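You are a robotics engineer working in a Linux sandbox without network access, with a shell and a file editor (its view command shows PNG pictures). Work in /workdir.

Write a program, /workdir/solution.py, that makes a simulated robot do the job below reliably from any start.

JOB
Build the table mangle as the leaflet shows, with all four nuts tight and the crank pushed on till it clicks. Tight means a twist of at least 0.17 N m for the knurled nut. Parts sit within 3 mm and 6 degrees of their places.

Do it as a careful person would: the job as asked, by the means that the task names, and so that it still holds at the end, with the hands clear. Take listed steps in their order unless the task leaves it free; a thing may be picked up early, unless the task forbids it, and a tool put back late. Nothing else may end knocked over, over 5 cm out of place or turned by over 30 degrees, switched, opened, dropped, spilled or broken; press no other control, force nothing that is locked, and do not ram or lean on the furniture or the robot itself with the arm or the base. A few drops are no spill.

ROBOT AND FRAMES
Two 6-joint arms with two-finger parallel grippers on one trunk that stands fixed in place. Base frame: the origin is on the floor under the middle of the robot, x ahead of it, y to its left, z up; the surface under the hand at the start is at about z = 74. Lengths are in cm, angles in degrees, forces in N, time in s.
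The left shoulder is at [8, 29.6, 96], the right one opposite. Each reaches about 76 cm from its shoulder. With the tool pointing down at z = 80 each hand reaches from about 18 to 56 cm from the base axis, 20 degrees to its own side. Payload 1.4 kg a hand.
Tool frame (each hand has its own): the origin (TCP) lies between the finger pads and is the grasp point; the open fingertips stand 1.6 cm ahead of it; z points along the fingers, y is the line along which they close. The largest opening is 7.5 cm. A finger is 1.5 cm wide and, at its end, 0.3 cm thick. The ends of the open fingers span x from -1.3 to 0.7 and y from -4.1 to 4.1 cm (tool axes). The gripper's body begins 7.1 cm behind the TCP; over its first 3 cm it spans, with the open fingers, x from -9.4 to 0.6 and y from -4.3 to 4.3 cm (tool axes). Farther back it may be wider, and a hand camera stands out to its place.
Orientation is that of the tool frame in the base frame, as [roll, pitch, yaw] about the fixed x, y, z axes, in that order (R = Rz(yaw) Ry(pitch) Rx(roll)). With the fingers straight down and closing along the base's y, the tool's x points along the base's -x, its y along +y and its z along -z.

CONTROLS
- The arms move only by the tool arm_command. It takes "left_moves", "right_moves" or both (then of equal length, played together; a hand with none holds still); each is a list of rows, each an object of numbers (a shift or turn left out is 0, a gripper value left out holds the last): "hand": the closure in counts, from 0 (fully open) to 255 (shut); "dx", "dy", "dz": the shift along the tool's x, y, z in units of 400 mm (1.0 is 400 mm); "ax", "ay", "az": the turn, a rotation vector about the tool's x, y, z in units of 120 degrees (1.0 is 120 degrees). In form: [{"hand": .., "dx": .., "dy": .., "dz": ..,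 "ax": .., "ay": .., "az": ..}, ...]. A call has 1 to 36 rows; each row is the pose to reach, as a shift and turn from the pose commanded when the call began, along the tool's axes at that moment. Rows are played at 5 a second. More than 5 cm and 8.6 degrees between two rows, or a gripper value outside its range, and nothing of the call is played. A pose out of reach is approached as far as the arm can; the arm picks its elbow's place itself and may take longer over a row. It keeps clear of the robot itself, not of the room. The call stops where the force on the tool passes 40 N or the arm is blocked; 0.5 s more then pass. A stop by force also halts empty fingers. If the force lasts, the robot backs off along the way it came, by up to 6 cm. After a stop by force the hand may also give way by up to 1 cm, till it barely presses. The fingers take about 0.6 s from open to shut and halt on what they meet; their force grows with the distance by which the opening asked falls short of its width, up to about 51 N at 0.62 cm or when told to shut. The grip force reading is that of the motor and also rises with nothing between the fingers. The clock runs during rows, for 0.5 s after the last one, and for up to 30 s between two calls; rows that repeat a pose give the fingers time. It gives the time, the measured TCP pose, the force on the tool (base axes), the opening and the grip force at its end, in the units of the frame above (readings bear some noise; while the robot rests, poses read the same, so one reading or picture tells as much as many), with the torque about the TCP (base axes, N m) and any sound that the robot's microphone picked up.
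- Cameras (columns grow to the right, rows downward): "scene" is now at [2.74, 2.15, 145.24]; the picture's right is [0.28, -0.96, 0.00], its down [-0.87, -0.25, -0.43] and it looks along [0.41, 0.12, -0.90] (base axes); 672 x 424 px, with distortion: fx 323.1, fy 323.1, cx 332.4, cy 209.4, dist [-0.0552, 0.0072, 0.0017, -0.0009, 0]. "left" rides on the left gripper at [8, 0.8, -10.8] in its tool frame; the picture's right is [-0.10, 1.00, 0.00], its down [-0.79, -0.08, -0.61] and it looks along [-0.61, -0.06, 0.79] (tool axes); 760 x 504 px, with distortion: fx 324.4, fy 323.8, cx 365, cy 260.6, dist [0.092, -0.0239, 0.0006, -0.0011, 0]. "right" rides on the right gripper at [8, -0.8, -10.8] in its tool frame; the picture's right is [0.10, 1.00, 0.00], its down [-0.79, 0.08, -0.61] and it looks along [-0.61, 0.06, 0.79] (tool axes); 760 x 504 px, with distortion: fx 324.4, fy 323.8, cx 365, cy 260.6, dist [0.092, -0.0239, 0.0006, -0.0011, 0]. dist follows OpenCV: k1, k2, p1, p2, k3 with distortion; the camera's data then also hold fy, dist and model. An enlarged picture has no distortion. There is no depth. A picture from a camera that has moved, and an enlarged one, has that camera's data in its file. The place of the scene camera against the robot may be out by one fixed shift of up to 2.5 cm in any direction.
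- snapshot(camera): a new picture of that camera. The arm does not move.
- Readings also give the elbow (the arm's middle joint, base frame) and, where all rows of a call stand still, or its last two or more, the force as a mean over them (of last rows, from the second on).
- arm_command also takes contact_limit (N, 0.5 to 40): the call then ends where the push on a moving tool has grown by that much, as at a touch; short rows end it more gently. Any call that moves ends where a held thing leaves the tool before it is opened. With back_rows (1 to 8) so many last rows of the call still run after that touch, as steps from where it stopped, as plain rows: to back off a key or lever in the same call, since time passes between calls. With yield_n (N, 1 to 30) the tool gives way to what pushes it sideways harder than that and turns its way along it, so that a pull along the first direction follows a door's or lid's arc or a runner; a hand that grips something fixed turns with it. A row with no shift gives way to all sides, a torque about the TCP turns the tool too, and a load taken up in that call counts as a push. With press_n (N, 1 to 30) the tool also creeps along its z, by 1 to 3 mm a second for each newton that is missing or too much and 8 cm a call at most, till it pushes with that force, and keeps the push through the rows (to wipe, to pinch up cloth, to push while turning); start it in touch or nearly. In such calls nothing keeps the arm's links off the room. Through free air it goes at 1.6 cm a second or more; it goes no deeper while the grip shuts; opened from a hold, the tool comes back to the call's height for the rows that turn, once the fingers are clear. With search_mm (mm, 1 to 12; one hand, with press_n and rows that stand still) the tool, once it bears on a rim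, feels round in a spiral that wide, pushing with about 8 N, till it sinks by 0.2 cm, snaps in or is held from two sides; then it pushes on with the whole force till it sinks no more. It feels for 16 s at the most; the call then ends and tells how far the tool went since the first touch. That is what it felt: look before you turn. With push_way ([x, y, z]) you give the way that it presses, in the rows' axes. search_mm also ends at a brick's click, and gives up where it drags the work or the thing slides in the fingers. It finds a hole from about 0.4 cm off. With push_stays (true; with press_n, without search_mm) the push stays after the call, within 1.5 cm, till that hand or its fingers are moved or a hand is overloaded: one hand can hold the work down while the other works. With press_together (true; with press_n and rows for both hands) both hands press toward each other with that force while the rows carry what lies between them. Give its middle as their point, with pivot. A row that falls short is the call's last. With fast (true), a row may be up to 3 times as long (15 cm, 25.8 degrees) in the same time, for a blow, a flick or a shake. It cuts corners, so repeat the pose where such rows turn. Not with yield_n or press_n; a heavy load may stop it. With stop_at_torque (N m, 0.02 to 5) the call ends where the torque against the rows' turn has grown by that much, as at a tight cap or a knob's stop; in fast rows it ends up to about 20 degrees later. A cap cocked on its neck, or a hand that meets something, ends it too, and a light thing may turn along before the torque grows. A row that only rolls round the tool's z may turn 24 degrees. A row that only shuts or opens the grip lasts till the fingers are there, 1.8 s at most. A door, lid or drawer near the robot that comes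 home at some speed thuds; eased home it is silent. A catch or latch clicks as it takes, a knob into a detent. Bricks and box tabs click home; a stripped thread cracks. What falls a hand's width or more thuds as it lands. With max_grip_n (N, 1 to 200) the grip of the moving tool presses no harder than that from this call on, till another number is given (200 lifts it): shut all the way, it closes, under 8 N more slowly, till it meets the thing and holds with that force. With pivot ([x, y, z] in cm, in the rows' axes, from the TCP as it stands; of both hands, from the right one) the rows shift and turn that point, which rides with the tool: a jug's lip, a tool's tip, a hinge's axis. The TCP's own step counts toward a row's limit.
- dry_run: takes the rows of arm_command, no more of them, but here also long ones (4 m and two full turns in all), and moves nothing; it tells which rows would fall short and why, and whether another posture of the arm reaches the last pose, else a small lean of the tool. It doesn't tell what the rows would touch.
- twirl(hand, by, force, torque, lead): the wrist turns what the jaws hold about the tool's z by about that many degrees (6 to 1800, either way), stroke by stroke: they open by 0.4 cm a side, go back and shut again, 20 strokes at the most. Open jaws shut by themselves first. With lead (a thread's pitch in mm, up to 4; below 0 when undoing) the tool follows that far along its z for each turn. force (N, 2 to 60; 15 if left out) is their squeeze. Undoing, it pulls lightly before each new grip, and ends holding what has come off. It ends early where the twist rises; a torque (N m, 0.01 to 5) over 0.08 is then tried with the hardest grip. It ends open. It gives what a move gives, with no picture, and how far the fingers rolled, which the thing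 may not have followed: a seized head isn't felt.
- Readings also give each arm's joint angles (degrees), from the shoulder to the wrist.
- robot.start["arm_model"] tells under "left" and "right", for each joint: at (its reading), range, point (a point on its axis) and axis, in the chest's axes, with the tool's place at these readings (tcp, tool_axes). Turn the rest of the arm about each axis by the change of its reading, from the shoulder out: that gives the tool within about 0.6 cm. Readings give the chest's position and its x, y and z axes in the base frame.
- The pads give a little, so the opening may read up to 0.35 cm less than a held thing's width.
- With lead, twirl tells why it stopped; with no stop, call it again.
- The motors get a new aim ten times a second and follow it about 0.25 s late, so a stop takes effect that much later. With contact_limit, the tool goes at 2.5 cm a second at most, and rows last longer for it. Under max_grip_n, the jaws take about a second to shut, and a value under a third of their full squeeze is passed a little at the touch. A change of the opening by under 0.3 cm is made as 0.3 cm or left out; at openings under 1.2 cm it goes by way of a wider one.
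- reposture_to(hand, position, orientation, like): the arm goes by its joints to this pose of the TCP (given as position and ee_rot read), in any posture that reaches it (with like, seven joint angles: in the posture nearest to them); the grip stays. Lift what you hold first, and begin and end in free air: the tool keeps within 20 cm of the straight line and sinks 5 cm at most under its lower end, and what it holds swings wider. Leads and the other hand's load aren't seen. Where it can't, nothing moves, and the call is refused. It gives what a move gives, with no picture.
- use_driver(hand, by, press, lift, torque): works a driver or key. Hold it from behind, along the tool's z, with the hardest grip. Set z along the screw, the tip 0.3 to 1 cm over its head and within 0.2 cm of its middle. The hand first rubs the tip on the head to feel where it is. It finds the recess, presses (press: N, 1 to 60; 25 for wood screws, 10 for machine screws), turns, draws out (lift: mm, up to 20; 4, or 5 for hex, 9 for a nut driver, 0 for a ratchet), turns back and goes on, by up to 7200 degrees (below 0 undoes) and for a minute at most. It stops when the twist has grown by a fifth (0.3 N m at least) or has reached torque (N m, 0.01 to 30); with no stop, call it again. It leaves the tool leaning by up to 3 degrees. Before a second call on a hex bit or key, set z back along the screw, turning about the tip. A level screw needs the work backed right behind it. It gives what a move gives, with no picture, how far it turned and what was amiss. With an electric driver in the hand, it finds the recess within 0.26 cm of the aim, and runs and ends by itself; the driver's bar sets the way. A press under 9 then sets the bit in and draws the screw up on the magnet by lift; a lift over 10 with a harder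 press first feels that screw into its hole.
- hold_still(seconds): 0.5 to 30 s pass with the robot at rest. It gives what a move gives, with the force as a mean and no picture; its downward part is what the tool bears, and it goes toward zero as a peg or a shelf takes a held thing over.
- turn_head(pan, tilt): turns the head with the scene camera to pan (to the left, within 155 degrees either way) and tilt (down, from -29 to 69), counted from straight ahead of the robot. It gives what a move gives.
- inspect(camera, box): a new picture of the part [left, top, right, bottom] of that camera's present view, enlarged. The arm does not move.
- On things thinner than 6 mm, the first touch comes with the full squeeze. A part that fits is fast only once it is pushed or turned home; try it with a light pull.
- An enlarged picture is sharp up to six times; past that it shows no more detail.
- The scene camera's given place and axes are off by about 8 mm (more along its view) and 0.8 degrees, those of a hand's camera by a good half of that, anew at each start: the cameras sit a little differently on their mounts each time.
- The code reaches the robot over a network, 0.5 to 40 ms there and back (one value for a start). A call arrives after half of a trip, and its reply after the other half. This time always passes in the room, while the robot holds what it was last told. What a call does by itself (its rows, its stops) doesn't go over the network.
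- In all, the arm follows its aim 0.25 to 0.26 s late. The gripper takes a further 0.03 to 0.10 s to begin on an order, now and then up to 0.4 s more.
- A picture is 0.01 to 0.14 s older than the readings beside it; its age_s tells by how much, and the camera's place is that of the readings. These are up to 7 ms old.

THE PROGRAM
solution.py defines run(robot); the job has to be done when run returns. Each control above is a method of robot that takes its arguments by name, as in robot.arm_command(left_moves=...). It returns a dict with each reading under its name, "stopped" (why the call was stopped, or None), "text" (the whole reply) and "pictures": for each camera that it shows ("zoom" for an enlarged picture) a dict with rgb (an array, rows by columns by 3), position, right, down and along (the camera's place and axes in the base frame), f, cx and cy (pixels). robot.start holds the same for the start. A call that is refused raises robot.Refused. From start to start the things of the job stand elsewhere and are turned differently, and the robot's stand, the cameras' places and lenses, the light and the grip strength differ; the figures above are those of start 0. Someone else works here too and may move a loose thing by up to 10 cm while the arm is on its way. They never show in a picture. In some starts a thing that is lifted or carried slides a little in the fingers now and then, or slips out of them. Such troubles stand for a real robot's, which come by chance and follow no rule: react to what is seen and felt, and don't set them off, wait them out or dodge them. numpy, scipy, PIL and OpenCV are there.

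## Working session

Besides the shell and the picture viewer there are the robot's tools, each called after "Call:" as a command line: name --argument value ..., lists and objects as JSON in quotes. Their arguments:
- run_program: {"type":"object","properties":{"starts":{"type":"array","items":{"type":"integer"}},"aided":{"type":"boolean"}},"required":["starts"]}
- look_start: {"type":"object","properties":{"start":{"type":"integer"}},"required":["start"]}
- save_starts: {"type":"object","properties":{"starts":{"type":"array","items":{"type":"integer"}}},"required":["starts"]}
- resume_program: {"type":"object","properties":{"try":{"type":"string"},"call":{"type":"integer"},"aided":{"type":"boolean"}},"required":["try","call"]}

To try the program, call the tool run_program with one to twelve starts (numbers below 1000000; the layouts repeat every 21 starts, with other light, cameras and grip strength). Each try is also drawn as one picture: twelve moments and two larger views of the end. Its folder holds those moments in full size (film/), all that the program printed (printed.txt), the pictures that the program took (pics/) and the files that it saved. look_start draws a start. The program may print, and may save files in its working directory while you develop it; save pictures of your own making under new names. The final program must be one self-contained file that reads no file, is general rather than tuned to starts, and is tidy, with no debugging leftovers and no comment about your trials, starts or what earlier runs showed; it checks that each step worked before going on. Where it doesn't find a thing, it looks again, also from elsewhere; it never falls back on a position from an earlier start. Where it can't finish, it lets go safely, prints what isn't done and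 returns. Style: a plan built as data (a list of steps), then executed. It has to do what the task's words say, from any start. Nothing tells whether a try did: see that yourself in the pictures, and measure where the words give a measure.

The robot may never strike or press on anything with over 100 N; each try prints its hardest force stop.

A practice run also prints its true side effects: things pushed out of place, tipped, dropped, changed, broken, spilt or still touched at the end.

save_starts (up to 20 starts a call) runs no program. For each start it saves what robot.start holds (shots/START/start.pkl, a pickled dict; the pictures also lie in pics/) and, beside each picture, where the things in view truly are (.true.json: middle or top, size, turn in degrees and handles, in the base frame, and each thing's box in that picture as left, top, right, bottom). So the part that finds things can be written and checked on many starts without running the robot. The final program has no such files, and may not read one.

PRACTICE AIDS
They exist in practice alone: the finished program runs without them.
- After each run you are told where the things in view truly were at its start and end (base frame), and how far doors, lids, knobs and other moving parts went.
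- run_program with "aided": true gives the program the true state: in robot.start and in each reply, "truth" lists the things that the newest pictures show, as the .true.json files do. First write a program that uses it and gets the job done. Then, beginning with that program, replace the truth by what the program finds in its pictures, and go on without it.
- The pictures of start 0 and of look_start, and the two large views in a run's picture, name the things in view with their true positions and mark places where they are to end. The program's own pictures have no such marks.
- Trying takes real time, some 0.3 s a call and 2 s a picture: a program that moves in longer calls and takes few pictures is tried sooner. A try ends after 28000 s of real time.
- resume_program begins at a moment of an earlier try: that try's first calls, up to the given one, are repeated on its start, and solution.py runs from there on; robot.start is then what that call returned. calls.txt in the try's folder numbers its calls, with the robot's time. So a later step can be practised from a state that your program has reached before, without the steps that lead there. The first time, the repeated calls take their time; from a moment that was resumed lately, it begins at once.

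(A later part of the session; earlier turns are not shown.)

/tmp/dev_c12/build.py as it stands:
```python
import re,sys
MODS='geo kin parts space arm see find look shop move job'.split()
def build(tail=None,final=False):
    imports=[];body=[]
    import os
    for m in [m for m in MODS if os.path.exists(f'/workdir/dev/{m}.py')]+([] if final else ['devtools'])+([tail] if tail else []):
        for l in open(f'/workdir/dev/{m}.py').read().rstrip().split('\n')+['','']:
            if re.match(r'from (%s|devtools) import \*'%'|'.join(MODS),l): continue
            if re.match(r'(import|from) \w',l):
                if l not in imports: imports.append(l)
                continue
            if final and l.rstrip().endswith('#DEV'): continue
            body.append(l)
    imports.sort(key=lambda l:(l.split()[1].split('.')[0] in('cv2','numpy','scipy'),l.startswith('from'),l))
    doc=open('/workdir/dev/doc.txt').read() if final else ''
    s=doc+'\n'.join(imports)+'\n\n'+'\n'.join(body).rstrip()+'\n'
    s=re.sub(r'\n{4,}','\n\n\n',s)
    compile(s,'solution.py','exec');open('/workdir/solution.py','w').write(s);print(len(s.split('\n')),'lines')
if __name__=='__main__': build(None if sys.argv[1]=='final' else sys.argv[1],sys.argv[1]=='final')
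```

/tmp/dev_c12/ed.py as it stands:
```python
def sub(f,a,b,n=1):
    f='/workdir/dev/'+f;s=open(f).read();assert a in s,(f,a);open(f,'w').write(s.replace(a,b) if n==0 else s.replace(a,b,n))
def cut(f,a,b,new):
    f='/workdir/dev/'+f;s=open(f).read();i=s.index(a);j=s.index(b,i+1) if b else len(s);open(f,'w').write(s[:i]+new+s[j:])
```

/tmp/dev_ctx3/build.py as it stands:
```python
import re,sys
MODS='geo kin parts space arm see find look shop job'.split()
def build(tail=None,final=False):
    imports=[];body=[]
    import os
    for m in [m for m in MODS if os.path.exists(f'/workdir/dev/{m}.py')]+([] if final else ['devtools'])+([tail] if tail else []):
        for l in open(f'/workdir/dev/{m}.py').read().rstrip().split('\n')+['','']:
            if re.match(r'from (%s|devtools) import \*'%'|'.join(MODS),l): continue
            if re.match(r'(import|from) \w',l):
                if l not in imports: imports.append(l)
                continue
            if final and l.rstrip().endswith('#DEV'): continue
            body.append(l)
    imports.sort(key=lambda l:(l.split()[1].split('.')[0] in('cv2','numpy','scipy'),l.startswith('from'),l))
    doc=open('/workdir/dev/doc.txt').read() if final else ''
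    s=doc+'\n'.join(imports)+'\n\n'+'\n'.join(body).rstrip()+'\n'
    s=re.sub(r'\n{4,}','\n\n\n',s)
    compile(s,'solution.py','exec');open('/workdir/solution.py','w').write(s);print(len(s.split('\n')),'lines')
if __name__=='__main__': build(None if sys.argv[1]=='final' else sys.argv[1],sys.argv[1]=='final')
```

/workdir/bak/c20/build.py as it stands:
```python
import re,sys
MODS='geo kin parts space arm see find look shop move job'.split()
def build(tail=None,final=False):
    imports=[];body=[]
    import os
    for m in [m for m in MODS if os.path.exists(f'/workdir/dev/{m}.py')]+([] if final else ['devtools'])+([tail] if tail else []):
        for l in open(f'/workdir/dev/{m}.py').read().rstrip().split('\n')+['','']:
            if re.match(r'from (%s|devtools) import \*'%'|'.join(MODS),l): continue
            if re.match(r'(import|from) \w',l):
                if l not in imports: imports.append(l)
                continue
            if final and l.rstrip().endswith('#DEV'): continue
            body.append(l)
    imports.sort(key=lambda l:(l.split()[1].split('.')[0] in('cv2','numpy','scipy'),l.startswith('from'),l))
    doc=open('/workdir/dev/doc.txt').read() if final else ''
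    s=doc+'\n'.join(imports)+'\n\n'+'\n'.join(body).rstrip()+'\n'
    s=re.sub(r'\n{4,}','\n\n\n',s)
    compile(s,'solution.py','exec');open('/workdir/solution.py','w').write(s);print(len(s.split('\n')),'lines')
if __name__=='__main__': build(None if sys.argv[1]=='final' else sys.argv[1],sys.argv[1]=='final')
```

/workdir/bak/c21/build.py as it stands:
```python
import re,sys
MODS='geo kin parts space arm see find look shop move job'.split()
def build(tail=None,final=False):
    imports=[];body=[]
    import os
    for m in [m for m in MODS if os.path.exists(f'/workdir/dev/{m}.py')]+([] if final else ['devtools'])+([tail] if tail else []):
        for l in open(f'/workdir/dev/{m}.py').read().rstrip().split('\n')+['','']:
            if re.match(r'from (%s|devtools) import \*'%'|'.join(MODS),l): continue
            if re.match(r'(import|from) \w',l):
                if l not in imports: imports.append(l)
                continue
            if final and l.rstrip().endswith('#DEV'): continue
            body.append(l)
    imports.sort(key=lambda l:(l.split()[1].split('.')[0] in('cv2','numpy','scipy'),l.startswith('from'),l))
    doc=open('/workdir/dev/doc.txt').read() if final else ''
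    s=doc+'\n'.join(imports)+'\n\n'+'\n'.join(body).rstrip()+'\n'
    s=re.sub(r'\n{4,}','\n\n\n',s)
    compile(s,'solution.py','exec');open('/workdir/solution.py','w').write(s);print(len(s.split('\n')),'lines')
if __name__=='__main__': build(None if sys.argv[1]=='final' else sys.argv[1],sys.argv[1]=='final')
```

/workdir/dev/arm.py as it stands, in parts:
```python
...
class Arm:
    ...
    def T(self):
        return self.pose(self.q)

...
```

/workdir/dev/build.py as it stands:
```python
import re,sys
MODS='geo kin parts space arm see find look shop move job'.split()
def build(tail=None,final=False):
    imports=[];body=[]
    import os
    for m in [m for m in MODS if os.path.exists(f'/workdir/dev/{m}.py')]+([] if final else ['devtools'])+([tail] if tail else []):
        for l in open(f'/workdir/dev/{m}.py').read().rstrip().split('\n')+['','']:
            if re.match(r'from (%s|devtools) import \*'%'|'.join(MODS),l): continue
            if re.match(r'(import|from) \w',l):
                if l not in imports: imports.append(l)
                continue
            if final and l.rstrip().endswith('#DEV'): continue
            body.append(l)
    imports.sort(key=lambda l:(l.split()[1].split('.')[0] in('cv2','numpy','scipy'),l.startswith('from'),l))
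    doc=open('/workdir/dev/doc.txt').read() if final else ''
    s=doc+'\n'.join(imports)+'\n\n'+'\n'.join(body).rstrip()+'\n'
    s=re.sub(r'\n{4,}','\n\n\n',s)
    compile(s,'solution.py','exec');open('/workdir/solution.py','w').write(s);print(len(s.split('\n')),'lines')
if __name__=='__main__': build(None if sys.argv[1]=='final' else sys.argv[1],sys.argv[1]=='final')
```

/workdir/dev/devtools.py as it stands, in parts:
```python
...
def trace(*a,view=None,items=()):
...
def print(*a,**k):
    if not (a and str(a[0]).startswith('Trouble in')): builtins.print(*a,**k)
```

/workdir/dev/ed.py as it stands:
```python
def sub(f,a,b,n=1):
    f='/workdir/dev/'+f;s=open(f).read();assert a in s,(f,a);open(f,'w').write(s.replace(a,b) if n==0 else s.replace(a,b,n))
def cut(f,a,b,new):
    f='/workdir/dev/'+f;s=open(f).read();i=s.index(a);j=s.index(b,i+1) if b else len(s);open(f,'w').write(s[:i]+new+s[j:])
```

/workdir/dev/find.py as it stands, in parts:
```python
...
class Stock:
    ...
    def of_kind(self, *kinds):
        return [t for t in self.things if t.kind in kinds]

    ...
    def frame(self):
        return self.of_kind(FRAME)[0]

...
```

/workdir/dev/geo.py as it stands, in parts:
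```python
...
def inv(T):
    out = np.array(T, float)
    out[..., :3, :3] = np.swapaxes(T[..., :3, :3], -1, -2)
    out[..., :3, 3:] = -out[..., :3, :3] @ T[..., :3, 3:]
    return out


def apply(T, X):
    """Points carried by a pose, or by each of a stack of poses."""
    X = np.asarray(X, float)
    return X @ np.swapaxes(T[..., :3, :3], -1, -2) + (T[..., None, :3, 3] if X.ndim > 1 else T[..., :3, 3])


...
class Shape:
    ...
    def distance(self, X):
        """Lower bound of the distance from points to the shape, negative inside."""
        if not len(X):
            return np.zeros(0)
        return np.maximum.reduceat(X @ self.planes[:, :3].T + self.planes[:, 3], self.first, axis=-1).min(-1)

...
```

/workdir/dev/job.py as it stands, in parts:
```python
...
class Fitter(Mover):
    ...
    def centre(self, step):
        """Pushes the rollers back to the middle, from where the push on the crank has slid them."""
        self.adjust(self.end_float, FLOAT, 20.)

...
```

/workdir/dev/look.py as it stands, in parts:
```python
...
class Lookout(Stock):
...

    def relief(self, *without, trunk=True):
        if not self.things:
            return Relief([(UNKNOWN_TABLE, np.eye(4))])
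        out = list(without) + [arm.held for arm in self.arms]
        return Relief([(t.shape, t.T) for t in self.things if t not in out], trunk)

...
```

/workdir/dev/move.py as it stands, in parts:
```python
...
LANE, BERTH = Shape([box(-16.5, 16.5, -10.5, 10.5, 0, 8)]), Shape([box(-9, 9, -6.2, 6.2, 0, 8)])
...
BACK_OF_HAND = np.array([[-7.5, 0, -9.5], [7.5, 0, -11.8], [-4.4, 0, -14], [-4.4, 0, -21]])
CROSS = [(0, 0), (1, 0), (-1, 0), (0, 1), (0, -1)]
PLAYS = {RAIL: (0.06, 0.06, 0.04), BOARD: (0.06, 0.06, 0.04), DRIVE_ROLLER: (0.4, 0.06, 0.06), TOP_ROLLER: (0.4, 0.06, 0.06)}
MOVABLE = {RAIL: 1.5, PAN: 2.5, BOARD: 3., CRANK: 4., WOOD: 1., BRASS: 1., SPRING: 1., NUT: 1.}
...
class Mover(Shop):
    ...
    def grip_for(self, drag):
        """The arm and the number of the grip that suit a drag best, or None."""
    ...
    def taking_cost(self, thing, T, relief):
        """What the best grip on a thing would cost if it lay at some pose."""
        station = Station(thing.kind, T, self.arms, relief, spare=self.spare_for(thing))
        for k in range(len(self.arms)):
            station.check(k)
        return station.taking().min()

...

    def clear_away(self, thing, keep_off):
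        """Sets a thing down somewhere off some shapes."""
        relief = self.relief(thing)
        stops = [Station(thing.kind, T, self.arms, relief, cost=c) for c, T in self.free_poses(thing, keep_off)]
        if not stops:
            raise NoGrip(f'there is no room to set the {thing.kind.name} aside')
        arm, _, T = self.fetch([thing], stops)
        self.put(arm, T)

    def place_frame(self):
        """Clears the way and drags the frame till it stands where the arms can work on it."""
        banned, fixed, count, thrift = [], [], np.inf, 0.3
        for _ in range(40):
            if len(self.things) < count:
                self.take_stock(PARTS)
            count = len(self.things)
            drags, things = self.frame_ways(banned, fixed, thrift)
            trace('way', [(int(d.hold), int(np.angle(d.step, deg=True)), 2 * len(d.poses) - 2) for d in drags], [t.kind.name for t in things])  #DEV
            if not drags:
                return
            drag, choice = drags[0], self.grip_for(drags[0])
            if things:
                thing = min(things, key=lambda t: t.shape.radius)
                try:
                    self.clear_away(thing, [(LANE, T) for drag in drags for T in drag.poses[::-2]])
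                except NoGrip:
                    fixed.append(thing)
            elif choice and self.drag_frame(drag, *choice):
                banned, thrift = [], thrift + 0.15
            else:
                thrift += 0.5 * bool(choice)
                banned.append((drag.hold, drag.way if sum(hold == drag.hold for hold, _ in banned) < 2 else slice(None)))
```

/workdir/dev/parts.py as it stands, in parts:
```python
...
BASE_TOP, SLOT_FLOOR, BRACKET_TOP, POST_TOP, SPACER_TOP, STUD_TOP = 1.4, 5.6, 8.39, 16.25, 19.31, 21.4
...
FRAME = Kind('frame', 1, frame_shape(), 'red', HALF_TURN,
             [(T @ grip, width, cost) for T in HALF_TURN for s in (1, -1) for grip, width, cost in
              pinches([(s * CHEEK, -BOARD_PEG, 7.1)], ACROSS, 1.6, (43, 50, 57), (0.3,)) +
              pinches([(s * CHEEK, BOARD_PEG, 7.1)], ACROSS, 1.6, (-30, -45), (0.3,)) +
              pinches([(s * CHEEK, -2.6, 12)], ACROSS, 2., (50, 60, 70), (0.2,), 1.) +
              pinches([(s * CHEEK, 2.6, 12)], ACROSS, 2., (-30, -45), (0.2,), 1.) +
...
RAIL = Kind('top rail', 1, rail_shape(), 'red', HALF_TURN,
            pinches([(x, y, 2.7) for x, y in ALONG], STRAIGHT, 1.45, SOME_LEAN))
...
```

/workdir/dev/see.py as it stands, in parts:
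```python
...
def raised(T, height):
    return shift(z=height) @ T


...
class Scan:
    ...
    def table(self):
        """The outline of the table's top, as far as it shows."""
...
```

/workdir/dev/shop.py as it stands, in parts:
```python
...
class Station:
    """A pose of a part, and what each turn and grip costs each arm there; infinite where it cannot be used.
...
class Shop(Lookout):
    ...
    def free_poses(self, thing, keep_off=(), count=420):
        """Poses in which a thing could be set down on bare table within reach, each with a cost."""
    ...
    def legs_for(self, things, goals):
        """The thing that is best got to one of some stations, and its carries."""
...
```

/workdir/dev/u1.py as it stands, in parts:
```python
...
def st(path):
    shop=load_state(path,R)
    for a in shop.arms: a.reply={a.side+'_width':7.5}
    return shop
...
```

View /workdir/pics/m.png

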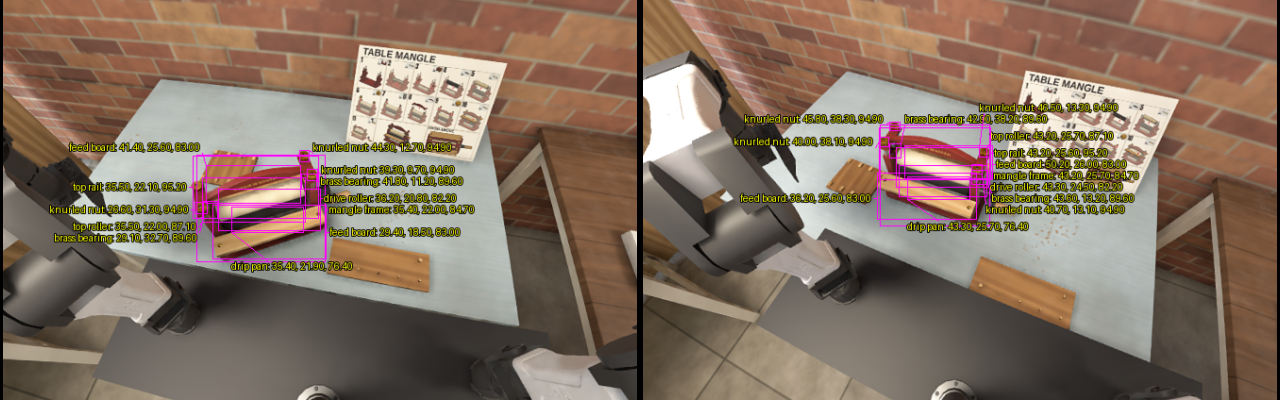

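```bash
cd /workdir/dev; export PYTHONPATH=.:$PYTHONPATH; export OMP_NUM_THREADS=1 OPENBLAS_NUM_THREADS=1; cat > e_24.py <<'EOF'
from ed import *
sub('look.py','def relief(self, *without, trunk=True):','def relief(self, *without, trunk=True, coming=()):')
sub('look.py','for t in self.things if t not in out], trunk)','for t in self.things if t not in out] + list(coming), trunk)')
sub('move.py','''    def clear_away(self, thing, keep_off):
        """Sets a thing down somewhere off some shapes."""
        relief = self.relief(thing)
''','''    def shut_in(self, things, coming):
        """Those of some things that will be much harder to take once some shapes stand on the table."""
        later = {t: self.taking_cost(t, t.T, self.relief(t, *self.assembly, coming=coming)) for t in things}
        return [t for t in things if later[t] > SHUT_IN_COST and later[t] > self.taking_cost(t, t.T, self.relief(t)) + SHUT_IN_COST]

    def clear_away(self, thing, keep_off, coming=()):
        """Sets a thing down somewhere off some shapes, where it can be taken again when others have come."""
        relief = self.relief(thing, coming=coming)
''')
sub('move.py','''            drag, choice = drags[0], self.grip_for(drags[0])
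            if things:
''','''            drag, choice, goal = drags[0], self.grip_for(drags[0]), drags[-1].poses[-1]
            mangle = [(FRAME.shape, goal), (RAIL.shape, raised(goal, SPACER_TOP))]
            things = things or self.shut_in([t for t in self.of_kind(*MOVABLE) if t not in fixed + self.assembly], mangle)
            trace('shut in', [t.kind.name for t in things])  #DEV
            if things:
''')
sub('move.py','for T in drag.poses[::-2]])','for T in drag.poses[::-2]], mangle)')
sub('move.py','''CROSS = [(0, 0)''','''SHUT_IN_COST = 4.5
CROSS = [(0, 0)''')
EOF
python3 e_24.py; cat > x2.py <<'EOF'
from u1 import *
import time
for run in sys.argv[1:]:
    shop=st(run+'/state_map.pkl');goal=st(run+'/state_0.pkl').frame.T;t0=time.time()
    mangle=[(FRAME.shape, goal), (RAIL.shape, raised(goal, SPACER_TOP))]
    cand=[t for t in shop.of_kind(*MOVABLE) if LANE.distance(apply(inv(goal)@t.T,t.kind.skin)).min()>-1]
    s=shop.shut_in(cand,mangle)
    print(run,round(time.time()-t0,1),[(t.kind.name,t.centre.round().tolist(),round(float(shop.taking_cost(t,t.T,shop.relief(t))),1),round(float(shop.taking_cost(t,t.T,shop.relief(t,shop.frame,coming=mangle))),1)) for t in s],flush=True)
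    if run.endswith('70'):
        for t in s:
            relief=shop.relief(t,coming=mangle);stops=[Station(t.kind,T,shop.arms,relief,cost=c) for c,T in shop.free_poses(t,[(LANE,goal)])]
            _,_,legs,c=shop.legs_for([t],stops);print('   ',len(legs),c,legs[-1][3].T[:3,3])
EOF
(timeout 100 python3 x2.py 055_start70 055_start77 055_start86 055_start90 055_start100 055_start20 > x1.txt 2>&1 & timeout 100 python3 x2.py 055_start122 054_start55 054_start57 054_start93 054_start105 053_start64 053_start66 053_start67 053_start102 > x2.txt 2>&1; wait); cat x1.txt x2.txt
```

```text
055_start70 4.4 [('knurled nut', [19.0, 2.0, 75.0], 0.9, 6.0), ('knurled nut', [17.0, -3.0, 75.0], 9.0, inf)]
    1 2.3580276209682287 [ 50. -38.  74.]
    1 10.386327271156544 [ 35. -37.  74.]
Traceback (most recent call last):
  File "/workdir/dev/x2.py", line 4, in <module>
    shop=st(run+'/state_map.pkl');goal=st(run+'/state_0.pkl').frame.T;t0=time.time()
                                       ~~^^^^^^^^^^^^^^^^^^^^
  File "/workdir/dev/u1.py", line 5, in st
    shop=load_state(path,R)
  File "/workdir/dev/devtools.py", line 62, in load_state
    DEV['calls'],shop=U(open('/workdir/runs/'+path,'rb')).load();shop.__class__=Fitter;DEV['shop']=shop
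                        ~~~~^^^^^^^^^^^^^^^^^^^^^^^^^^^^
FileNotFoundError: [Errno 2] No such file or directory: '/workdir/runs/055_start77/state_0.pkl'
055_start122 2.6 []
054_start55 2.0 []
054_start57 2.7 []
054_start93 1.0 []
054_start105 2.0 []
053_start64 1.9 []
053_start66 2.9 []
053_start67 2.8 []
053_start102 2.3 []
```

```bash
cd /workdir/dev; python3 build.py final; cp ../solution.py ../bak/c21/final_b.py; cp *.py ../bak/c21/; python3 build.py e14; df -h /workdir | tail -1
```

```text
3492 lines
3680 lines
/dev/vda        252G  9.4G   72G  12% /
```

Call:
run_program --starts '[112,68,71,73,74,75,82]'

```text
start 112: the program ran to its end; ended at 3485 s after 2016 calls; force stops 1, the hardest at 41 N; side effects: none; picture: runs/058_start112/film.png
truly, at the start (base frame, cm): mangle frame middle [46.8, 14.6, 84.7], turned 167.0 degrees; drip pan middle [32.2, 58.0, 75.0], turned 18.0 degrees; drive roller middle [47.1, 35.9, 77.4], turned 92.0 degrees; top roller middle [45.4, 44.5, 77.4], turned -88.0 degrees; wooden bearing middle [54.7, -5.0, 75.1], turned -40.0 degrees; brass bearing middle [41.8, -10.4, 76.1], turned -25.0 degrees; coil spring middle [38.3, -29.7, 75.3], turned -132.0 degrees; feed board middle [34.5, -17.0, 74.6], turned -90.0 degrees; wooden bearing middle [43.0, -22.3, 75.1], turned -94.0 degrees; brass bearing middle [21.4, -23.9, 77.0], turned -59.0 degrees; coil spring middle [22.8, -36.2, 75.3], turned -87.0 degrees; feed board middle [48.5, -17.0, 74.6], turned -90.0 degrees; top rail middle [23.1, 26.4, 75.9], turned 87.0 degrees; knurled nut middle [18.7, 2.3, 74.8], turned 40.0 degrees; knurled nut middle [34.7, -44.5, 74.8], turned -56.0 degrees; knurled nut middle [42.9, -31.6, 74.8], turned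 108.0 degrees
truly, at the end (base frame, cm): mangle frame middle [36.3, 13.9, 84.7], turned -104.0 degrees; drip pan middle [36.2, 13.9, 76.4], turned 76.0 degrees; drive roller middle [36.0, 12.7, 82.2], turned -14.0 degrees; top roller middle [36.3, 14.2, 87.1], turned 166.0 degrees; wooden bearing middle [39.3, 26.1, 80.7], turned -104.0 degrees; brass bearing middle [39.2, 26.1, 89.6], turned 76.0 degrees; coil spring middle [39.3, 26.2, 91.8], turned -70.0 degrees; feed board middle [34.5, -17.0, 74.6], turned -90.0 degrees; wooden bearing middle [33.4, 1.8, 80.7], turned 76.0 degrees; brass bearing middle [33.3, 1.8, 89.6], turned 76.0 degrees; coil spring middle [33.2, 1.9, 91.8], turned 5.0 degrees; feed board middle [48.5, -17.0, 74.6], turned -90.0 degrees; top rail middle [36.2, 13.8, 95.2], turned 76.0 degrees; knurled nut middle [30.5, 2.5, 94.9], turned -10.0 degrees; knurled nut middle [42.1, 25.4, 94.9], turned 124.0 degrees; knurled nut middle [15.5, 0.2, 74.8], turned -90.0 degrees
Gave up: the knurled nut does not sit in its place. Not done: fit (knurled nut), tighten (knurled nut), fit (feed board), fit (feed board), fit (crank), click (crank), centre (drive roller), hang (crank).

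start 68: the program ran to its end; ended at 2642 s after 1468 calls; force stops 0; side effects: none; picture: runs/058_start68/film.png
truly, at the start (base frame, cm): mangle frame middle [54.8, 17.2, 84.7], turned -94.0 degrees; drive roller middle [60.2, 38.7, 77.4], turned 90.0 degrees; top roller middle [58.8, 47.4, 77.4], turned -90.0 degrees; wooden bearing middle [56.6, -38.6, 75.1], turned -20.0 degrees; brass bearing middle [56.8, -3.5, 76.1], turned -88.0 degrees; coil spring middle [70.5, -7.9, 75.3], turned 156.0 degrees; feed board middle [48.9, -18.2, 74.6], turned -93.0 degrees; wooden bearing middle [32.7, -16.0, 75.7], turned 5.0 degrees; brass bearing middle [57.3, -20.1, 76.1], turned -153.0 degrees; coil spring middle [41.1, -37.9, 75.3], turned 92.0 degrees; feed board middle [63.5, -17.0, 74.6], turned -90.0 degrees; top rail middle [37.9, 17.7, 75.9], turned -90.0 degrees; knurled nut middle [35.5, 0.4, 74.8], turned -178.0 degrees; knurled nut middle [46.2, -4.7, 75.0], turned 125.0 degrees; knurled nut middle [30.6, -27.8, 74.8], turned 145.0 degrees; knurled nut middle [41.9, -24.5, 75.7], turned 152.0 degrees
truly, at the end (base frame, cm): mangle frame middle [39.9, 20.5, 84.7], turned -93.0 degrees; drip pan middle [39.8, 20.5, 76.4], turned -93.0 degrees; drive roller middle [39.9, 19.2, 82.2], turned 177.0 degrees; top roller middle [39.9, 20.4, 87.2], turned -3.0 degrees; wooden bearing middle [39.3, 8.0, 80.7], turned -93.0 degrees; brass bearing middle [39.3, 8.0, 89.6], turned -93.0 degrees; coil spring middle [40.4, 33.0, 91.9], turned -145.0 degrees; feed board middle [46.8, 20.1, 83.0], turned 87.0 degrees; wooden bearing middle [40.5, 33.0, 80.7], turned 87.0 degrees; brass bearing middle [40.5, 33.0, 89.7], turned 87.0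 degrees; coil spring middle [39.4, 8.1, 91.8], turned 105.0 degrees; feed board middle [32.9, 20.8, 83.0], turned -93.0 degrees; top rail middle [39.9, 20.5, 95.2], turned 87.0 degrees; knurled nut middle [42.2, 7.9, 94.9], turned 50.0 degrees; knurled nut middle [36.4, 8.2, 94.9], turned -48.0 degrees; knurled nut middle [37.6, 33.2, 94.9], turned 126.0 degrees
The mangle is built.

start 71: the program ran to its end; ended at 2628 s after 1514 calls; force stops 0; side effects: none; picture: runs/058_start71/film.png
truly, at the start (base frame, cm): mangle frame middle [45.2, 33.2, 84.7], turned -92.0 degrees; drip pan middle [35.6, 79.3, 75.0], turned -72.0 degrees; drive roller middle [42.4, 53.1, 77.4], turned 90.0 degrees; top roller middle [41.0, 61.9, 77.4], turned -90.0 degrees; wooden bearing middle [63.8, 18.1, 75.1], turned -170.0 degrees; brass bearing middle [41.4, -23.9, 76.1], turned 152.0 degrees; coil spring middle [45.2, 5.8, 75.3], turned 93.0 degrees; feed board middle [40.3, -2.7, 74.6], turned -90.0 degrees; wooden bearing middle [27.1, -18.4, 75.1], turned -32.0 degrees; brass bearing middle [59.1, -0.9, 76.1], turned -85.0 degrees; coil spring middle [21.7, 28.4, 75.3], turned -90.0 degrees; feed board middle [50.8, -2.1, 74.6], turned -95.0 degrees; top rail middle [29.1, 29.9, 75.9], turned -87.0 degrees; knurled nut middle [55.0, -6.9, 74.8], turned 68.0 degrees; knurled nut middle [41.8, 14.8, 74.8], turned -166.0 degrees; knurled nut middle [22.5, 13.1, 74.8], turned 1.0 degrees
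truly, at the end (base frame, cm): mangle frame middle [44.0, 30.1, 84.7], turned -81.0 degrees; drip pan middle [44.1, 30.0, 76.4], turned -81.0 degrees; drive roller middle [44.2, 28.8, 82.2], turned -172.0 degrees; top roller middle [44.0, 30.3, 87.1], turned 9.0 degrees; wooden bearing middle [45.9, 17.7, 80.7], turned -81.0 degrees; brass bearing middle [42.2, 42.4, 89.6], turned -81.0 degrees; coil spring middle [42.2, 42.3, 91.8], turned 147.0 degrees; feed board middle [50.9, 31.2, 83.0], turned -82.0 degrees; brass bearing middle [45.9, 17.7, 89.6], turned -81.0 degrees; coil spring middle [45.9, 17.6, 91.8], turned -6.0 degrees; feed board middle [37.1, 29.0, 83.0], turned -81.0 degrees; top rail middle [44.1, 30.1, 95.2], turned 99.0 degrees; knurled nut middle [39.3, 42.0, 94.9], turned 31.0 degrees; knurled nut middle [43.0, 17.3, 94.9], turned 118.0 degrees; knurled nut middle [45.0, 42.9, 94.9], turned 45.0 degrees; knurled nut middle [48.8, 18.2, 94.9], turned 1.0 degrees
The mangle is built.

start 73: the program ran to its end; ended at 3152 s after 1844 calls; force stops 0; side effects: none; picture: runs/058_start73/film.png
truly, at the start (base frame, cm): mangle frame middle [63.1, 18.2, 84.7], turned 178.0 degrees; drip pan middle [38.1, 58.0, 75.0], turned -32.0 degrees; drive roller middle [53.5, 33.3, 77.4], turned 87.0 degrees; top roller middle [52.5, 42.1, 77.4], turned -93.0 degrees; wooden bearing middle [52.2, -28.3, 75.1], turned -23.0 degrees; brass bearing middle [40.0, -15.8, 76.1], turned -79.0 degrees; coil spring middle [49.2, -0.4, 75.3], turned 148.0 degrees; feed board middle [45.0, -22.1, 74.6], turned -90.0 degrees; wooden bearing middle [51.5, -7.0, 75.1], turned -132.0 degrees; brass bearing middle [40.8, -29.6, 75.5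], turned 17.0 degrees; coil spring middle [42.5, 1.9, 75.3], turned -91.0 degrees; feed board middle [58.5, -22.0, 74.6], turned -90.0 degrees; top rail middle [34.2, 14.6, 75.9], turned -92.0 degrees; knurled nut middle [43.0, 9.5, 74.8], turned -31.0 degrees; knurled nut middle [51.3, -18.1, 74.8], turned 56.0 degrees; knurled nut middle [33.8, -4.8, 74.8], turned 52.0 degrees
truly, at the end (base frame, cm): mangle frame middle [38.9, 12.7, 84.7], turned -114.0 degrees; drip pan middle [38.8, 12.7, 76.4], turned 66.0 degrees; drive roller middle [38.4, 11.4, 82.2], turned -24.0 degrees; top roller middle [38.8, 12.7, 87.1], turned 156.0 degrees; wooden bearing middle [33.7, 1.3, 80.7], turned -114.0 degrees; brass bearing middle [33.7, 1.3, 89.6], turned 66.0 degrees; coil spring middle [43.9, 24.0, 91.8], turned 76.0 degrees; feed board middle [45.3, 9.8, 83.0], turned -115.0 degrees; wooden bearing middle [44.0, 24.0, 80.7], turned -114.0 degrees; brass bearing middle [44.0, 24.1, 89.6], turned -114.0 degrees; coil spring middle [33.7, 1.3, 91.8], turned 150.0 degrees; feed board middle [32.5, 15.6, 83.0], turned -114.0 degrees; top rail middle [38.9, 12.6, 95.2], turned -114.0 degrees; knurled nut middle [36.4, 0.1, 94.9], turned 11.0 degrees; knurled nut middle [31.1, 2.5, 94.9], turned 97.0 degrees; knurled nut middle [41.4, 25.3, 94.9], turned 95.0 degrees
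The mangle is built.

start 74: the program ran to its end; ended at 2572 s after 1435 calls; force stops 0; side effects: none; picture: runs/058_start74/film.png
truly, at the start (base frame, cm): mangle frame middle [52.1, 17.6, 84.7], turned -88.0 degrees; drip pan middle [38.5, 64.3, 75.0], turned -37.0 degrees; drive roller middle [43.6, 38.0, 77.4], turned 87.0 degrees; top roller middle [42.7, 46.8, 77.4], turned -94.0 degrees; wooden bearing middle [39.6, -35.2, 75.1], turned 80.0 degrees; brass bearing middle [38.3, -39.9, 76.1], turned -179.0 degrees; coil spring middle [30.1, -38.4, 75.3], turned -162.0 degrees; feed board middle [44.5, -17.0, 74.6], turned -90.0 degrees; wooden bearing middle [63.4, -8.6, 75.1], turned -145.0 degrees; brass bearing middle [61.3, -2.6, 76.1], turned 162.0 degrees; coil spring middle [34.9, -9.2, 76.2], turned -32.0 degrees; feed board middle [58.4, -32.5, 74.6], turned -104.0 degrees; top rail middle [32.9, 16.2, 75.9], turned -89.0 degrees; knurled nut middle [29.3, -23.3, 75.7], turned 129.0 degrees; knurled nut middle [34.0, -23.4, 75.7], turned 49.0 degrees; knurled nut middle [44.4, -35.0, 74.8], turned -5.0 degrees
truly, at the end (base frame, cm): mangle frame middle [40.2, 16.0, 84.7], turned -103.0 degrees; drip pan middle [40.1, 16.0, 76.4], turned 77.0 degrees; drive roller middle [40.0, 14.9, 82.2], turned 167.0 degrees; top roller middle [40.3, 16.2, 87.2], turned -13.0 degrees; wooden bearing middle [37.4, 3.8, 80.7], turned 77.0 degrees; brass bearing middle [37.4, 3.8, 89.6], turned 77.0 degrees; coil spring middle [37.4, 3.7, 91.8], turned 157.0 degrees; feed board middle [47.1, 14.5, 83.0], turned 77.0 degrees; wooden bearing middle [42.9, 28.2, 80.7], turned -103.0 degrees; brass bearing middle [43.0,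 28.2, 89.7], turned 77.0 degrees; coil spring middle [43.0, 28.1, 91.9], turned 88.0 degrees; feed board middle [33.4, 17.6, 83.0], turned -103.0 degrees; top rail middle [40.2, 15.9, 95.2], turned 77.0 degrees; knurled nut middle [45.8, 27.6, 94.9], turned 108.0 degrees; knurled nut middle [34.6, 4.5, 94.9], turned 76.0 degrees; knurled nut middle [40.3, 3.2, 94.9], turned 11.0 degrees
The mangle is built.

start 75: the program ran to its end; ended at 3104 s after 1795 calls; force stops 0; side effects: none; picture: runs/058_start75/film.png
truly, at the start (base frame, cm): mangle frame middle [54.3, 24.5, 84.7], turned -3.0 degrees; drip pan middle [39.3, 68.5, 75.0], turned 133.0 degrees; drive roller middle [46.9, 42.9, 77.4], turned 97.0 degrees; top roller middle [44.5, 51.4, 77.4], turned -83.0 degrees; wooden bearing middle [22.4, -21.6, 75.8], turned 111.0 degrees; brass bearing middle [47.6, -14.7, 76.1], turned 93.0 degrees; coil spring middle [45.1, 4.4, 75.3], turned -30.0 degrees; feed board middle [39.5, -12.0, 74.6], turned -90.0 degrees; wooden bearing middle [52.7, 8.8, 75.1], turned 6.0 degrees; brass bearing middle [61.0, -12.1, 76.1], turned 100.0 degrees; coil spring middle [29.7, -15.5, 76.2], turned -17.0 degrees; feed board middle [54.0, -13.0, 74.6], turned -91.0 degrees; top rail middle [30.6, 19.3, 75.9], turned -96.0 degrees; knurled nut middle [34.8, -10.1, 75.1], turned 98.0 degrees; knurled nut middle [34.8, -18.9, 74.8], turned -42.0 degrees; knurled nut middle [48.9, -21.2, 74.8], turned 91.0 degrees
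truly, at the end (base frame, cm): mangle frame middle [38.8, 19.8, 84.7], turned 65.0 degrees; drip pan middle [38.7, 19.8, 76.4], turned -115.0 degrees; drive roller middle [38.2, 18.6, 82.2], turned -24.0 degrees; top roller middle [38.8, 19.9, 87.2], turned -25.0 degrees; wooden bearing middle [33.5, 8.4, 80.7], turned -115.0 degrees; brass bearing middle [33.5, 8.4, 89.6], turned -115.0 degrees; coil spring middle [43.9, 31.1, 91.8], turned -94.0 degrees; feed board middle [45.1, 16.8, 83.0], turned 66.0 degrees; wooden bearing middle [43.9, 31.1, 80.7], turned -115.0 degrees; brass bearing middle [43.9, 31.1, 89.6], turned 65.0 degrees; feed board middle [32.4, 22.7, 83.0], turned -115.0 degrees; top rail middle [38.7, 19.7, 95.2], turned -115.0 degrees; knurled nut middle [41.3, 32.3, 94.9], turned 64.0 degrees; knurled nut middle [46.6, 29.9, 94.9], turned -65.0 degrees; knurled nut middle [30.9, 9.6, 94.9], turned 137.0 degrees; knurled nut middle [36.2, 7.2, 94.9], turned -53.0 degrees
The mangle is built.

start 82: the program ran to its end; ended at 2924 s after 1717 calls; force stops 0; side effects: none; picture: runs/058_start82/film.png
truly, at the start (base frame, cm): mangle frame middle [66.1, 32.0, 84.7], turned 1.0 degrees; drip pan middle [34.6, 77.8, 75.0], turned 124.0 degrees; drive roller middle [44.0, 47.9, 77.4], turned 88.0 degrees; top roller middle [42.8, 56.6, 77.4], turned -92.0 degrees; wooden bearing middle [57.6, 10.1, 75.1], turned 94.0 degrees; brass bearing middle [33.1, -4.9, 77.0], turned -58.0 degrees; coil spring middle [35.1, 2.2, 76.2], turned 20.0 degrees; feed board middle [44.5, -6.7, 74.6], turned -91.0 degrees; wooden bearing middle [34.0, -25.0, 75.1], turned -176.0 degrees; brass bearing middle [51.1, -8.1, 76.1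], turned 105.0 degrees; coil spring middle [49.4, -23.3, 75.3], turned 171.0 degrees; feed board middle [59.8, -8.0, 74.6], turned -86.0 degrees; top rail middle [31.0, 22.3, 75.9], turned -89.0 degrees; knurled nut middle [68.3, 16.3, 74.8], turned 95.0 degrees; knurled nut middle [41.1, 20.4, 74.8], turned 56.0 degrees; knurled nut middle [42.3, -28.2, 74.8], turned 131.0 degrees
truly, at the end (base frame, cm): mangle frame middle [44.6, 26.6, 84.7], turned 90.0 degrees; drip pan middle [44.6, 26.5, 76.4], turned -90.0 degrees; drive roller middle [44.7, 25.1, 82.2], turned 1.0 degrees; top roller middle [44.7, 26.5, 87.1], turned 1.0 degrees; wooden bearing middle [44.7, 14.0, 80.7], turned 90.0 degrees; brass bearing middle [44.7, 14.0, 89.6], turned 90.0 degrees; coil spring middle [44.7, 14.0, 91.8], turned -139.0 degrees; feed board middle [51.7, 26.7, 83.0], turned -90.0 degrees; brass bearing middle [44.5, 39.0, 89.7], turned 90.0 degrees; coil spring middle [44.5, 39.0, 91.9], turned -34.0 degrees; feed board middle [37.6, 26.5, 83.0], turned -90.0 degrees; top rail middle [44.6, 26.5, 95.2], turned -90.0 degrees; knurled nut middle [47.4, 39.1, 94.9], turned 78.0 degrees; knurled nut middle [47.6, 14.1, 94.9], turned 22.0 degrees; knurled nut middle [41.6, 39.1, 94.9], turned 70.0 degrees; knurled nut middle [41.8, 14.1, 94.9], turned 38.0 degrees
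The mangle is built.
```

```bash
cd /workdir; grep -n "STEP\|TROUBLE\|shut in\|nudge\|legs knurled" runs/058_start112/log.txt | cut -d: -f2- | cut -c1-170 | grep -v "STEP \([2-9]\|1[01]\) " | head -90; for n in 68 71 73 74 75 82; do echo $n $(grep " float " runs/058_start$n/log.txt | awk '{print $4}' | tr -d '[' | tr '\n' ' ') swing $(grep " swing " runs/058_start$n/log.txt | awk '{print $3}' | tr '\n' ' '); done
```

```text
c144 STEP 0 set_up frame
c144 shut in []
c168 shut in []
c193 shut in ['knurled nut']
c193 legs knurled nut 1 left leans -15.00 -15.00 [18.62 2.31 74.80] [22.00 66.00 74.00]
c204 TROUBLE the knurled nut is no longer where it was
c204 shut in ['knurled nut']
c204 legs knurled nut 1 left leans -15.00 -15.00 [18.70 2.36 74.80] [24.00 66.00 74.00]
c221 shut in []
c245 shut in []
c261 shut in []
c278 shut in []
c296 shut in []
c315 shut in []
c334 shut in []
c351 shut in []
c368 shut in []
c385 shut in []
c403 shut in []
c420 shut in []
c437 shut in []
c456 shut in []
c475 STEP 1 fit drip pan
c928 STEP 12 fit knurled nut
c928 legs knurled nut 1 right leans 14.98 14.65 [42.50 -31.57 74.80] [36.13 1.08 94.85]
c976 STEP 13 tighten knurled nut
c1045 STEP 14 fit knurled nut
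c1045 legs knurled nut 1 left leans 8.00 7.91 [24.00 66.00 74.80] [30.45 2.40 94.66]
c1103 STEP 15 tighten knurled nut
c1170 STEP 16 fit knurled nut
c1170 legs knurled nut 2 right leans 14.98 15.00 [34.33 -44.45 74.80] [23.00 18.00 74.00]
c1189 legs knurled nut 1 left leans 8.00 7.81 [23.00 18.00 74.80] [42.10 25.40 94.89]
c1249 STEP 17 tighten knurled nut
c1318 STEP 18 fit knurled nut
c1318 nudge knurled nut left [1.04 3.86 0.00] [1.06 -2.12 1.44] [-0.20 0.31 -0.93] False
c1327 nudged [0.56 4.28 -0.02] [0.10 -3.50 6.20]
c1330 TROUBLE no grip is to be had on the knurled nut
c1384 TROUBLE no knurled nut is to be seen
c1401 TROUBLE the knurled nut does not sit in its place
c1442 TROUBLE no knurled nut is to be seen
c1459 TROUBLE the knurled nut does not sit in its place
c1500 TROUBLE no knurled nut is to be seen
c1518 TROUBLE the knurled nut does not sit in its place
c1518 TROUBLE the knurled nut is out of reach
c1544 nudge knurled nut left [2.00 -3.46 0.00] [1.50 -0.08 1.58] [-0.35 0.25 -0.90] True
c1558 nudged [2.59 -3.44 -0.14] [-1.40 4.60 5.10]
c1561 TROUBLE no grip is to be had on the knurled nut
c1588 TROUBLE the knurled nut is out of reach
c1636 TROUBLE no knurled nut is to be seen
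c1653 TROUBLE the knurled nut does not sit in its place
c1698 TROUBLE no knurled nut is to be seen
c1716 TROUBLE the knurled nut does not sit in its place
c1757 TROUBLE no knurled nut is to be seen
c1774 TROUBLE the knurled nut does not sit in its place
c1816 TROUBLE no knurled nut is to be seen
c1834 TROUBLE the knurled nut does not sit in its place
c1877 TROUBLE no knurled nut is to be seen
c1894 TROUBLE the knurled nut does not sit in its place
c1934 TROUBLE no knurled nut is to be seen
c1951 TROUBLE the knurled nut does not sit in its place
c1992 TROUBLE no knurled nut is to be seen
c2010 TROUBLE the knurled nut does not sit in its place
68 -0.33 -0.33 -0.17 -0.20 0.01 0.16 swing 9.61 -1.35
71 -0.27 -0.33 -0.06 -0.15 swing 13.39 -3.03
73 -0.37 -0.27 -0.21 -0.13 -0.04 0.06 swing -2.71
74 -0.32 -0.24 -0.17 -0.08 swing 8.12 7.98 -2.43
75 -0.44 -0.30 -0.11 -0.05 swing 107.75 8.85 9.80 -5.79 -6.49 -6.45 5.07 -7.08 7.95 -7.45 -7.49 -7.52 3.98
82 -0.36 -0.31 0.04 0.04 swing 4.47 -2.44
```

```bash
cd /workdir; for n in 68 71 73 74 75 82; do echo == $n; grep "TROUBLE" runs/058_start$n/log.txt | cut -c1-130; done
```

```text
== 68
c1140 TROUBLE the feed board is no longer where it was
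c1169 TROUBLE no grip is to be had on the feed board
c1199 TROUBLE a straight move leaves the reach of the arm
c1254 TROUBLE no grip is to be had on the crank
== 71
c309 TROUBLE the drip pan does not go in
c1298 TROUBLE no grip is to be had on the crank
== 73
c1540 TROUBLE the crank does not go in
c1695 TROUBLE the crank does not go in
== 74
c871 TROUBLE the left arm was stopped: stopped in row 5 (left hand): the held thing left the tool; the commanded pose is now the m
c1133 TROUBLE a straight move leaves the reach of the arm
== 75
c284 TROUBLE a straight move leaves the reach of the arm
c662 TROUBLE the left arm was stopped: stopped in row 4 (left hand): the held thing left the tool; the commanded pose is now the m
c1026 TROUBLE the left arm was stopped: it would meet the robot itself
c1416 TROUBLE the crank does not go in
c1663 TROUBLE no hand gets to where it has to press
c1667 TROUBLE no hand gets to where it has to press
c1730 TROUBLE the left arm was stopped: it would meet the robot itself
c1757 TROUBLE no hand gets to where it has to press
c1761 TROUBLE no hand gets to where it has to press
== 82
c597 TROUBLE the left arm does not get where it is sent
c714 TROUBLE the spring does not sit in its place
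c729 TROUBLE the spring is out of reach
c1443 TROUBLE no grip is to be had on the feed board
c1524 TROUBLE no grip is to be had on the crank
```

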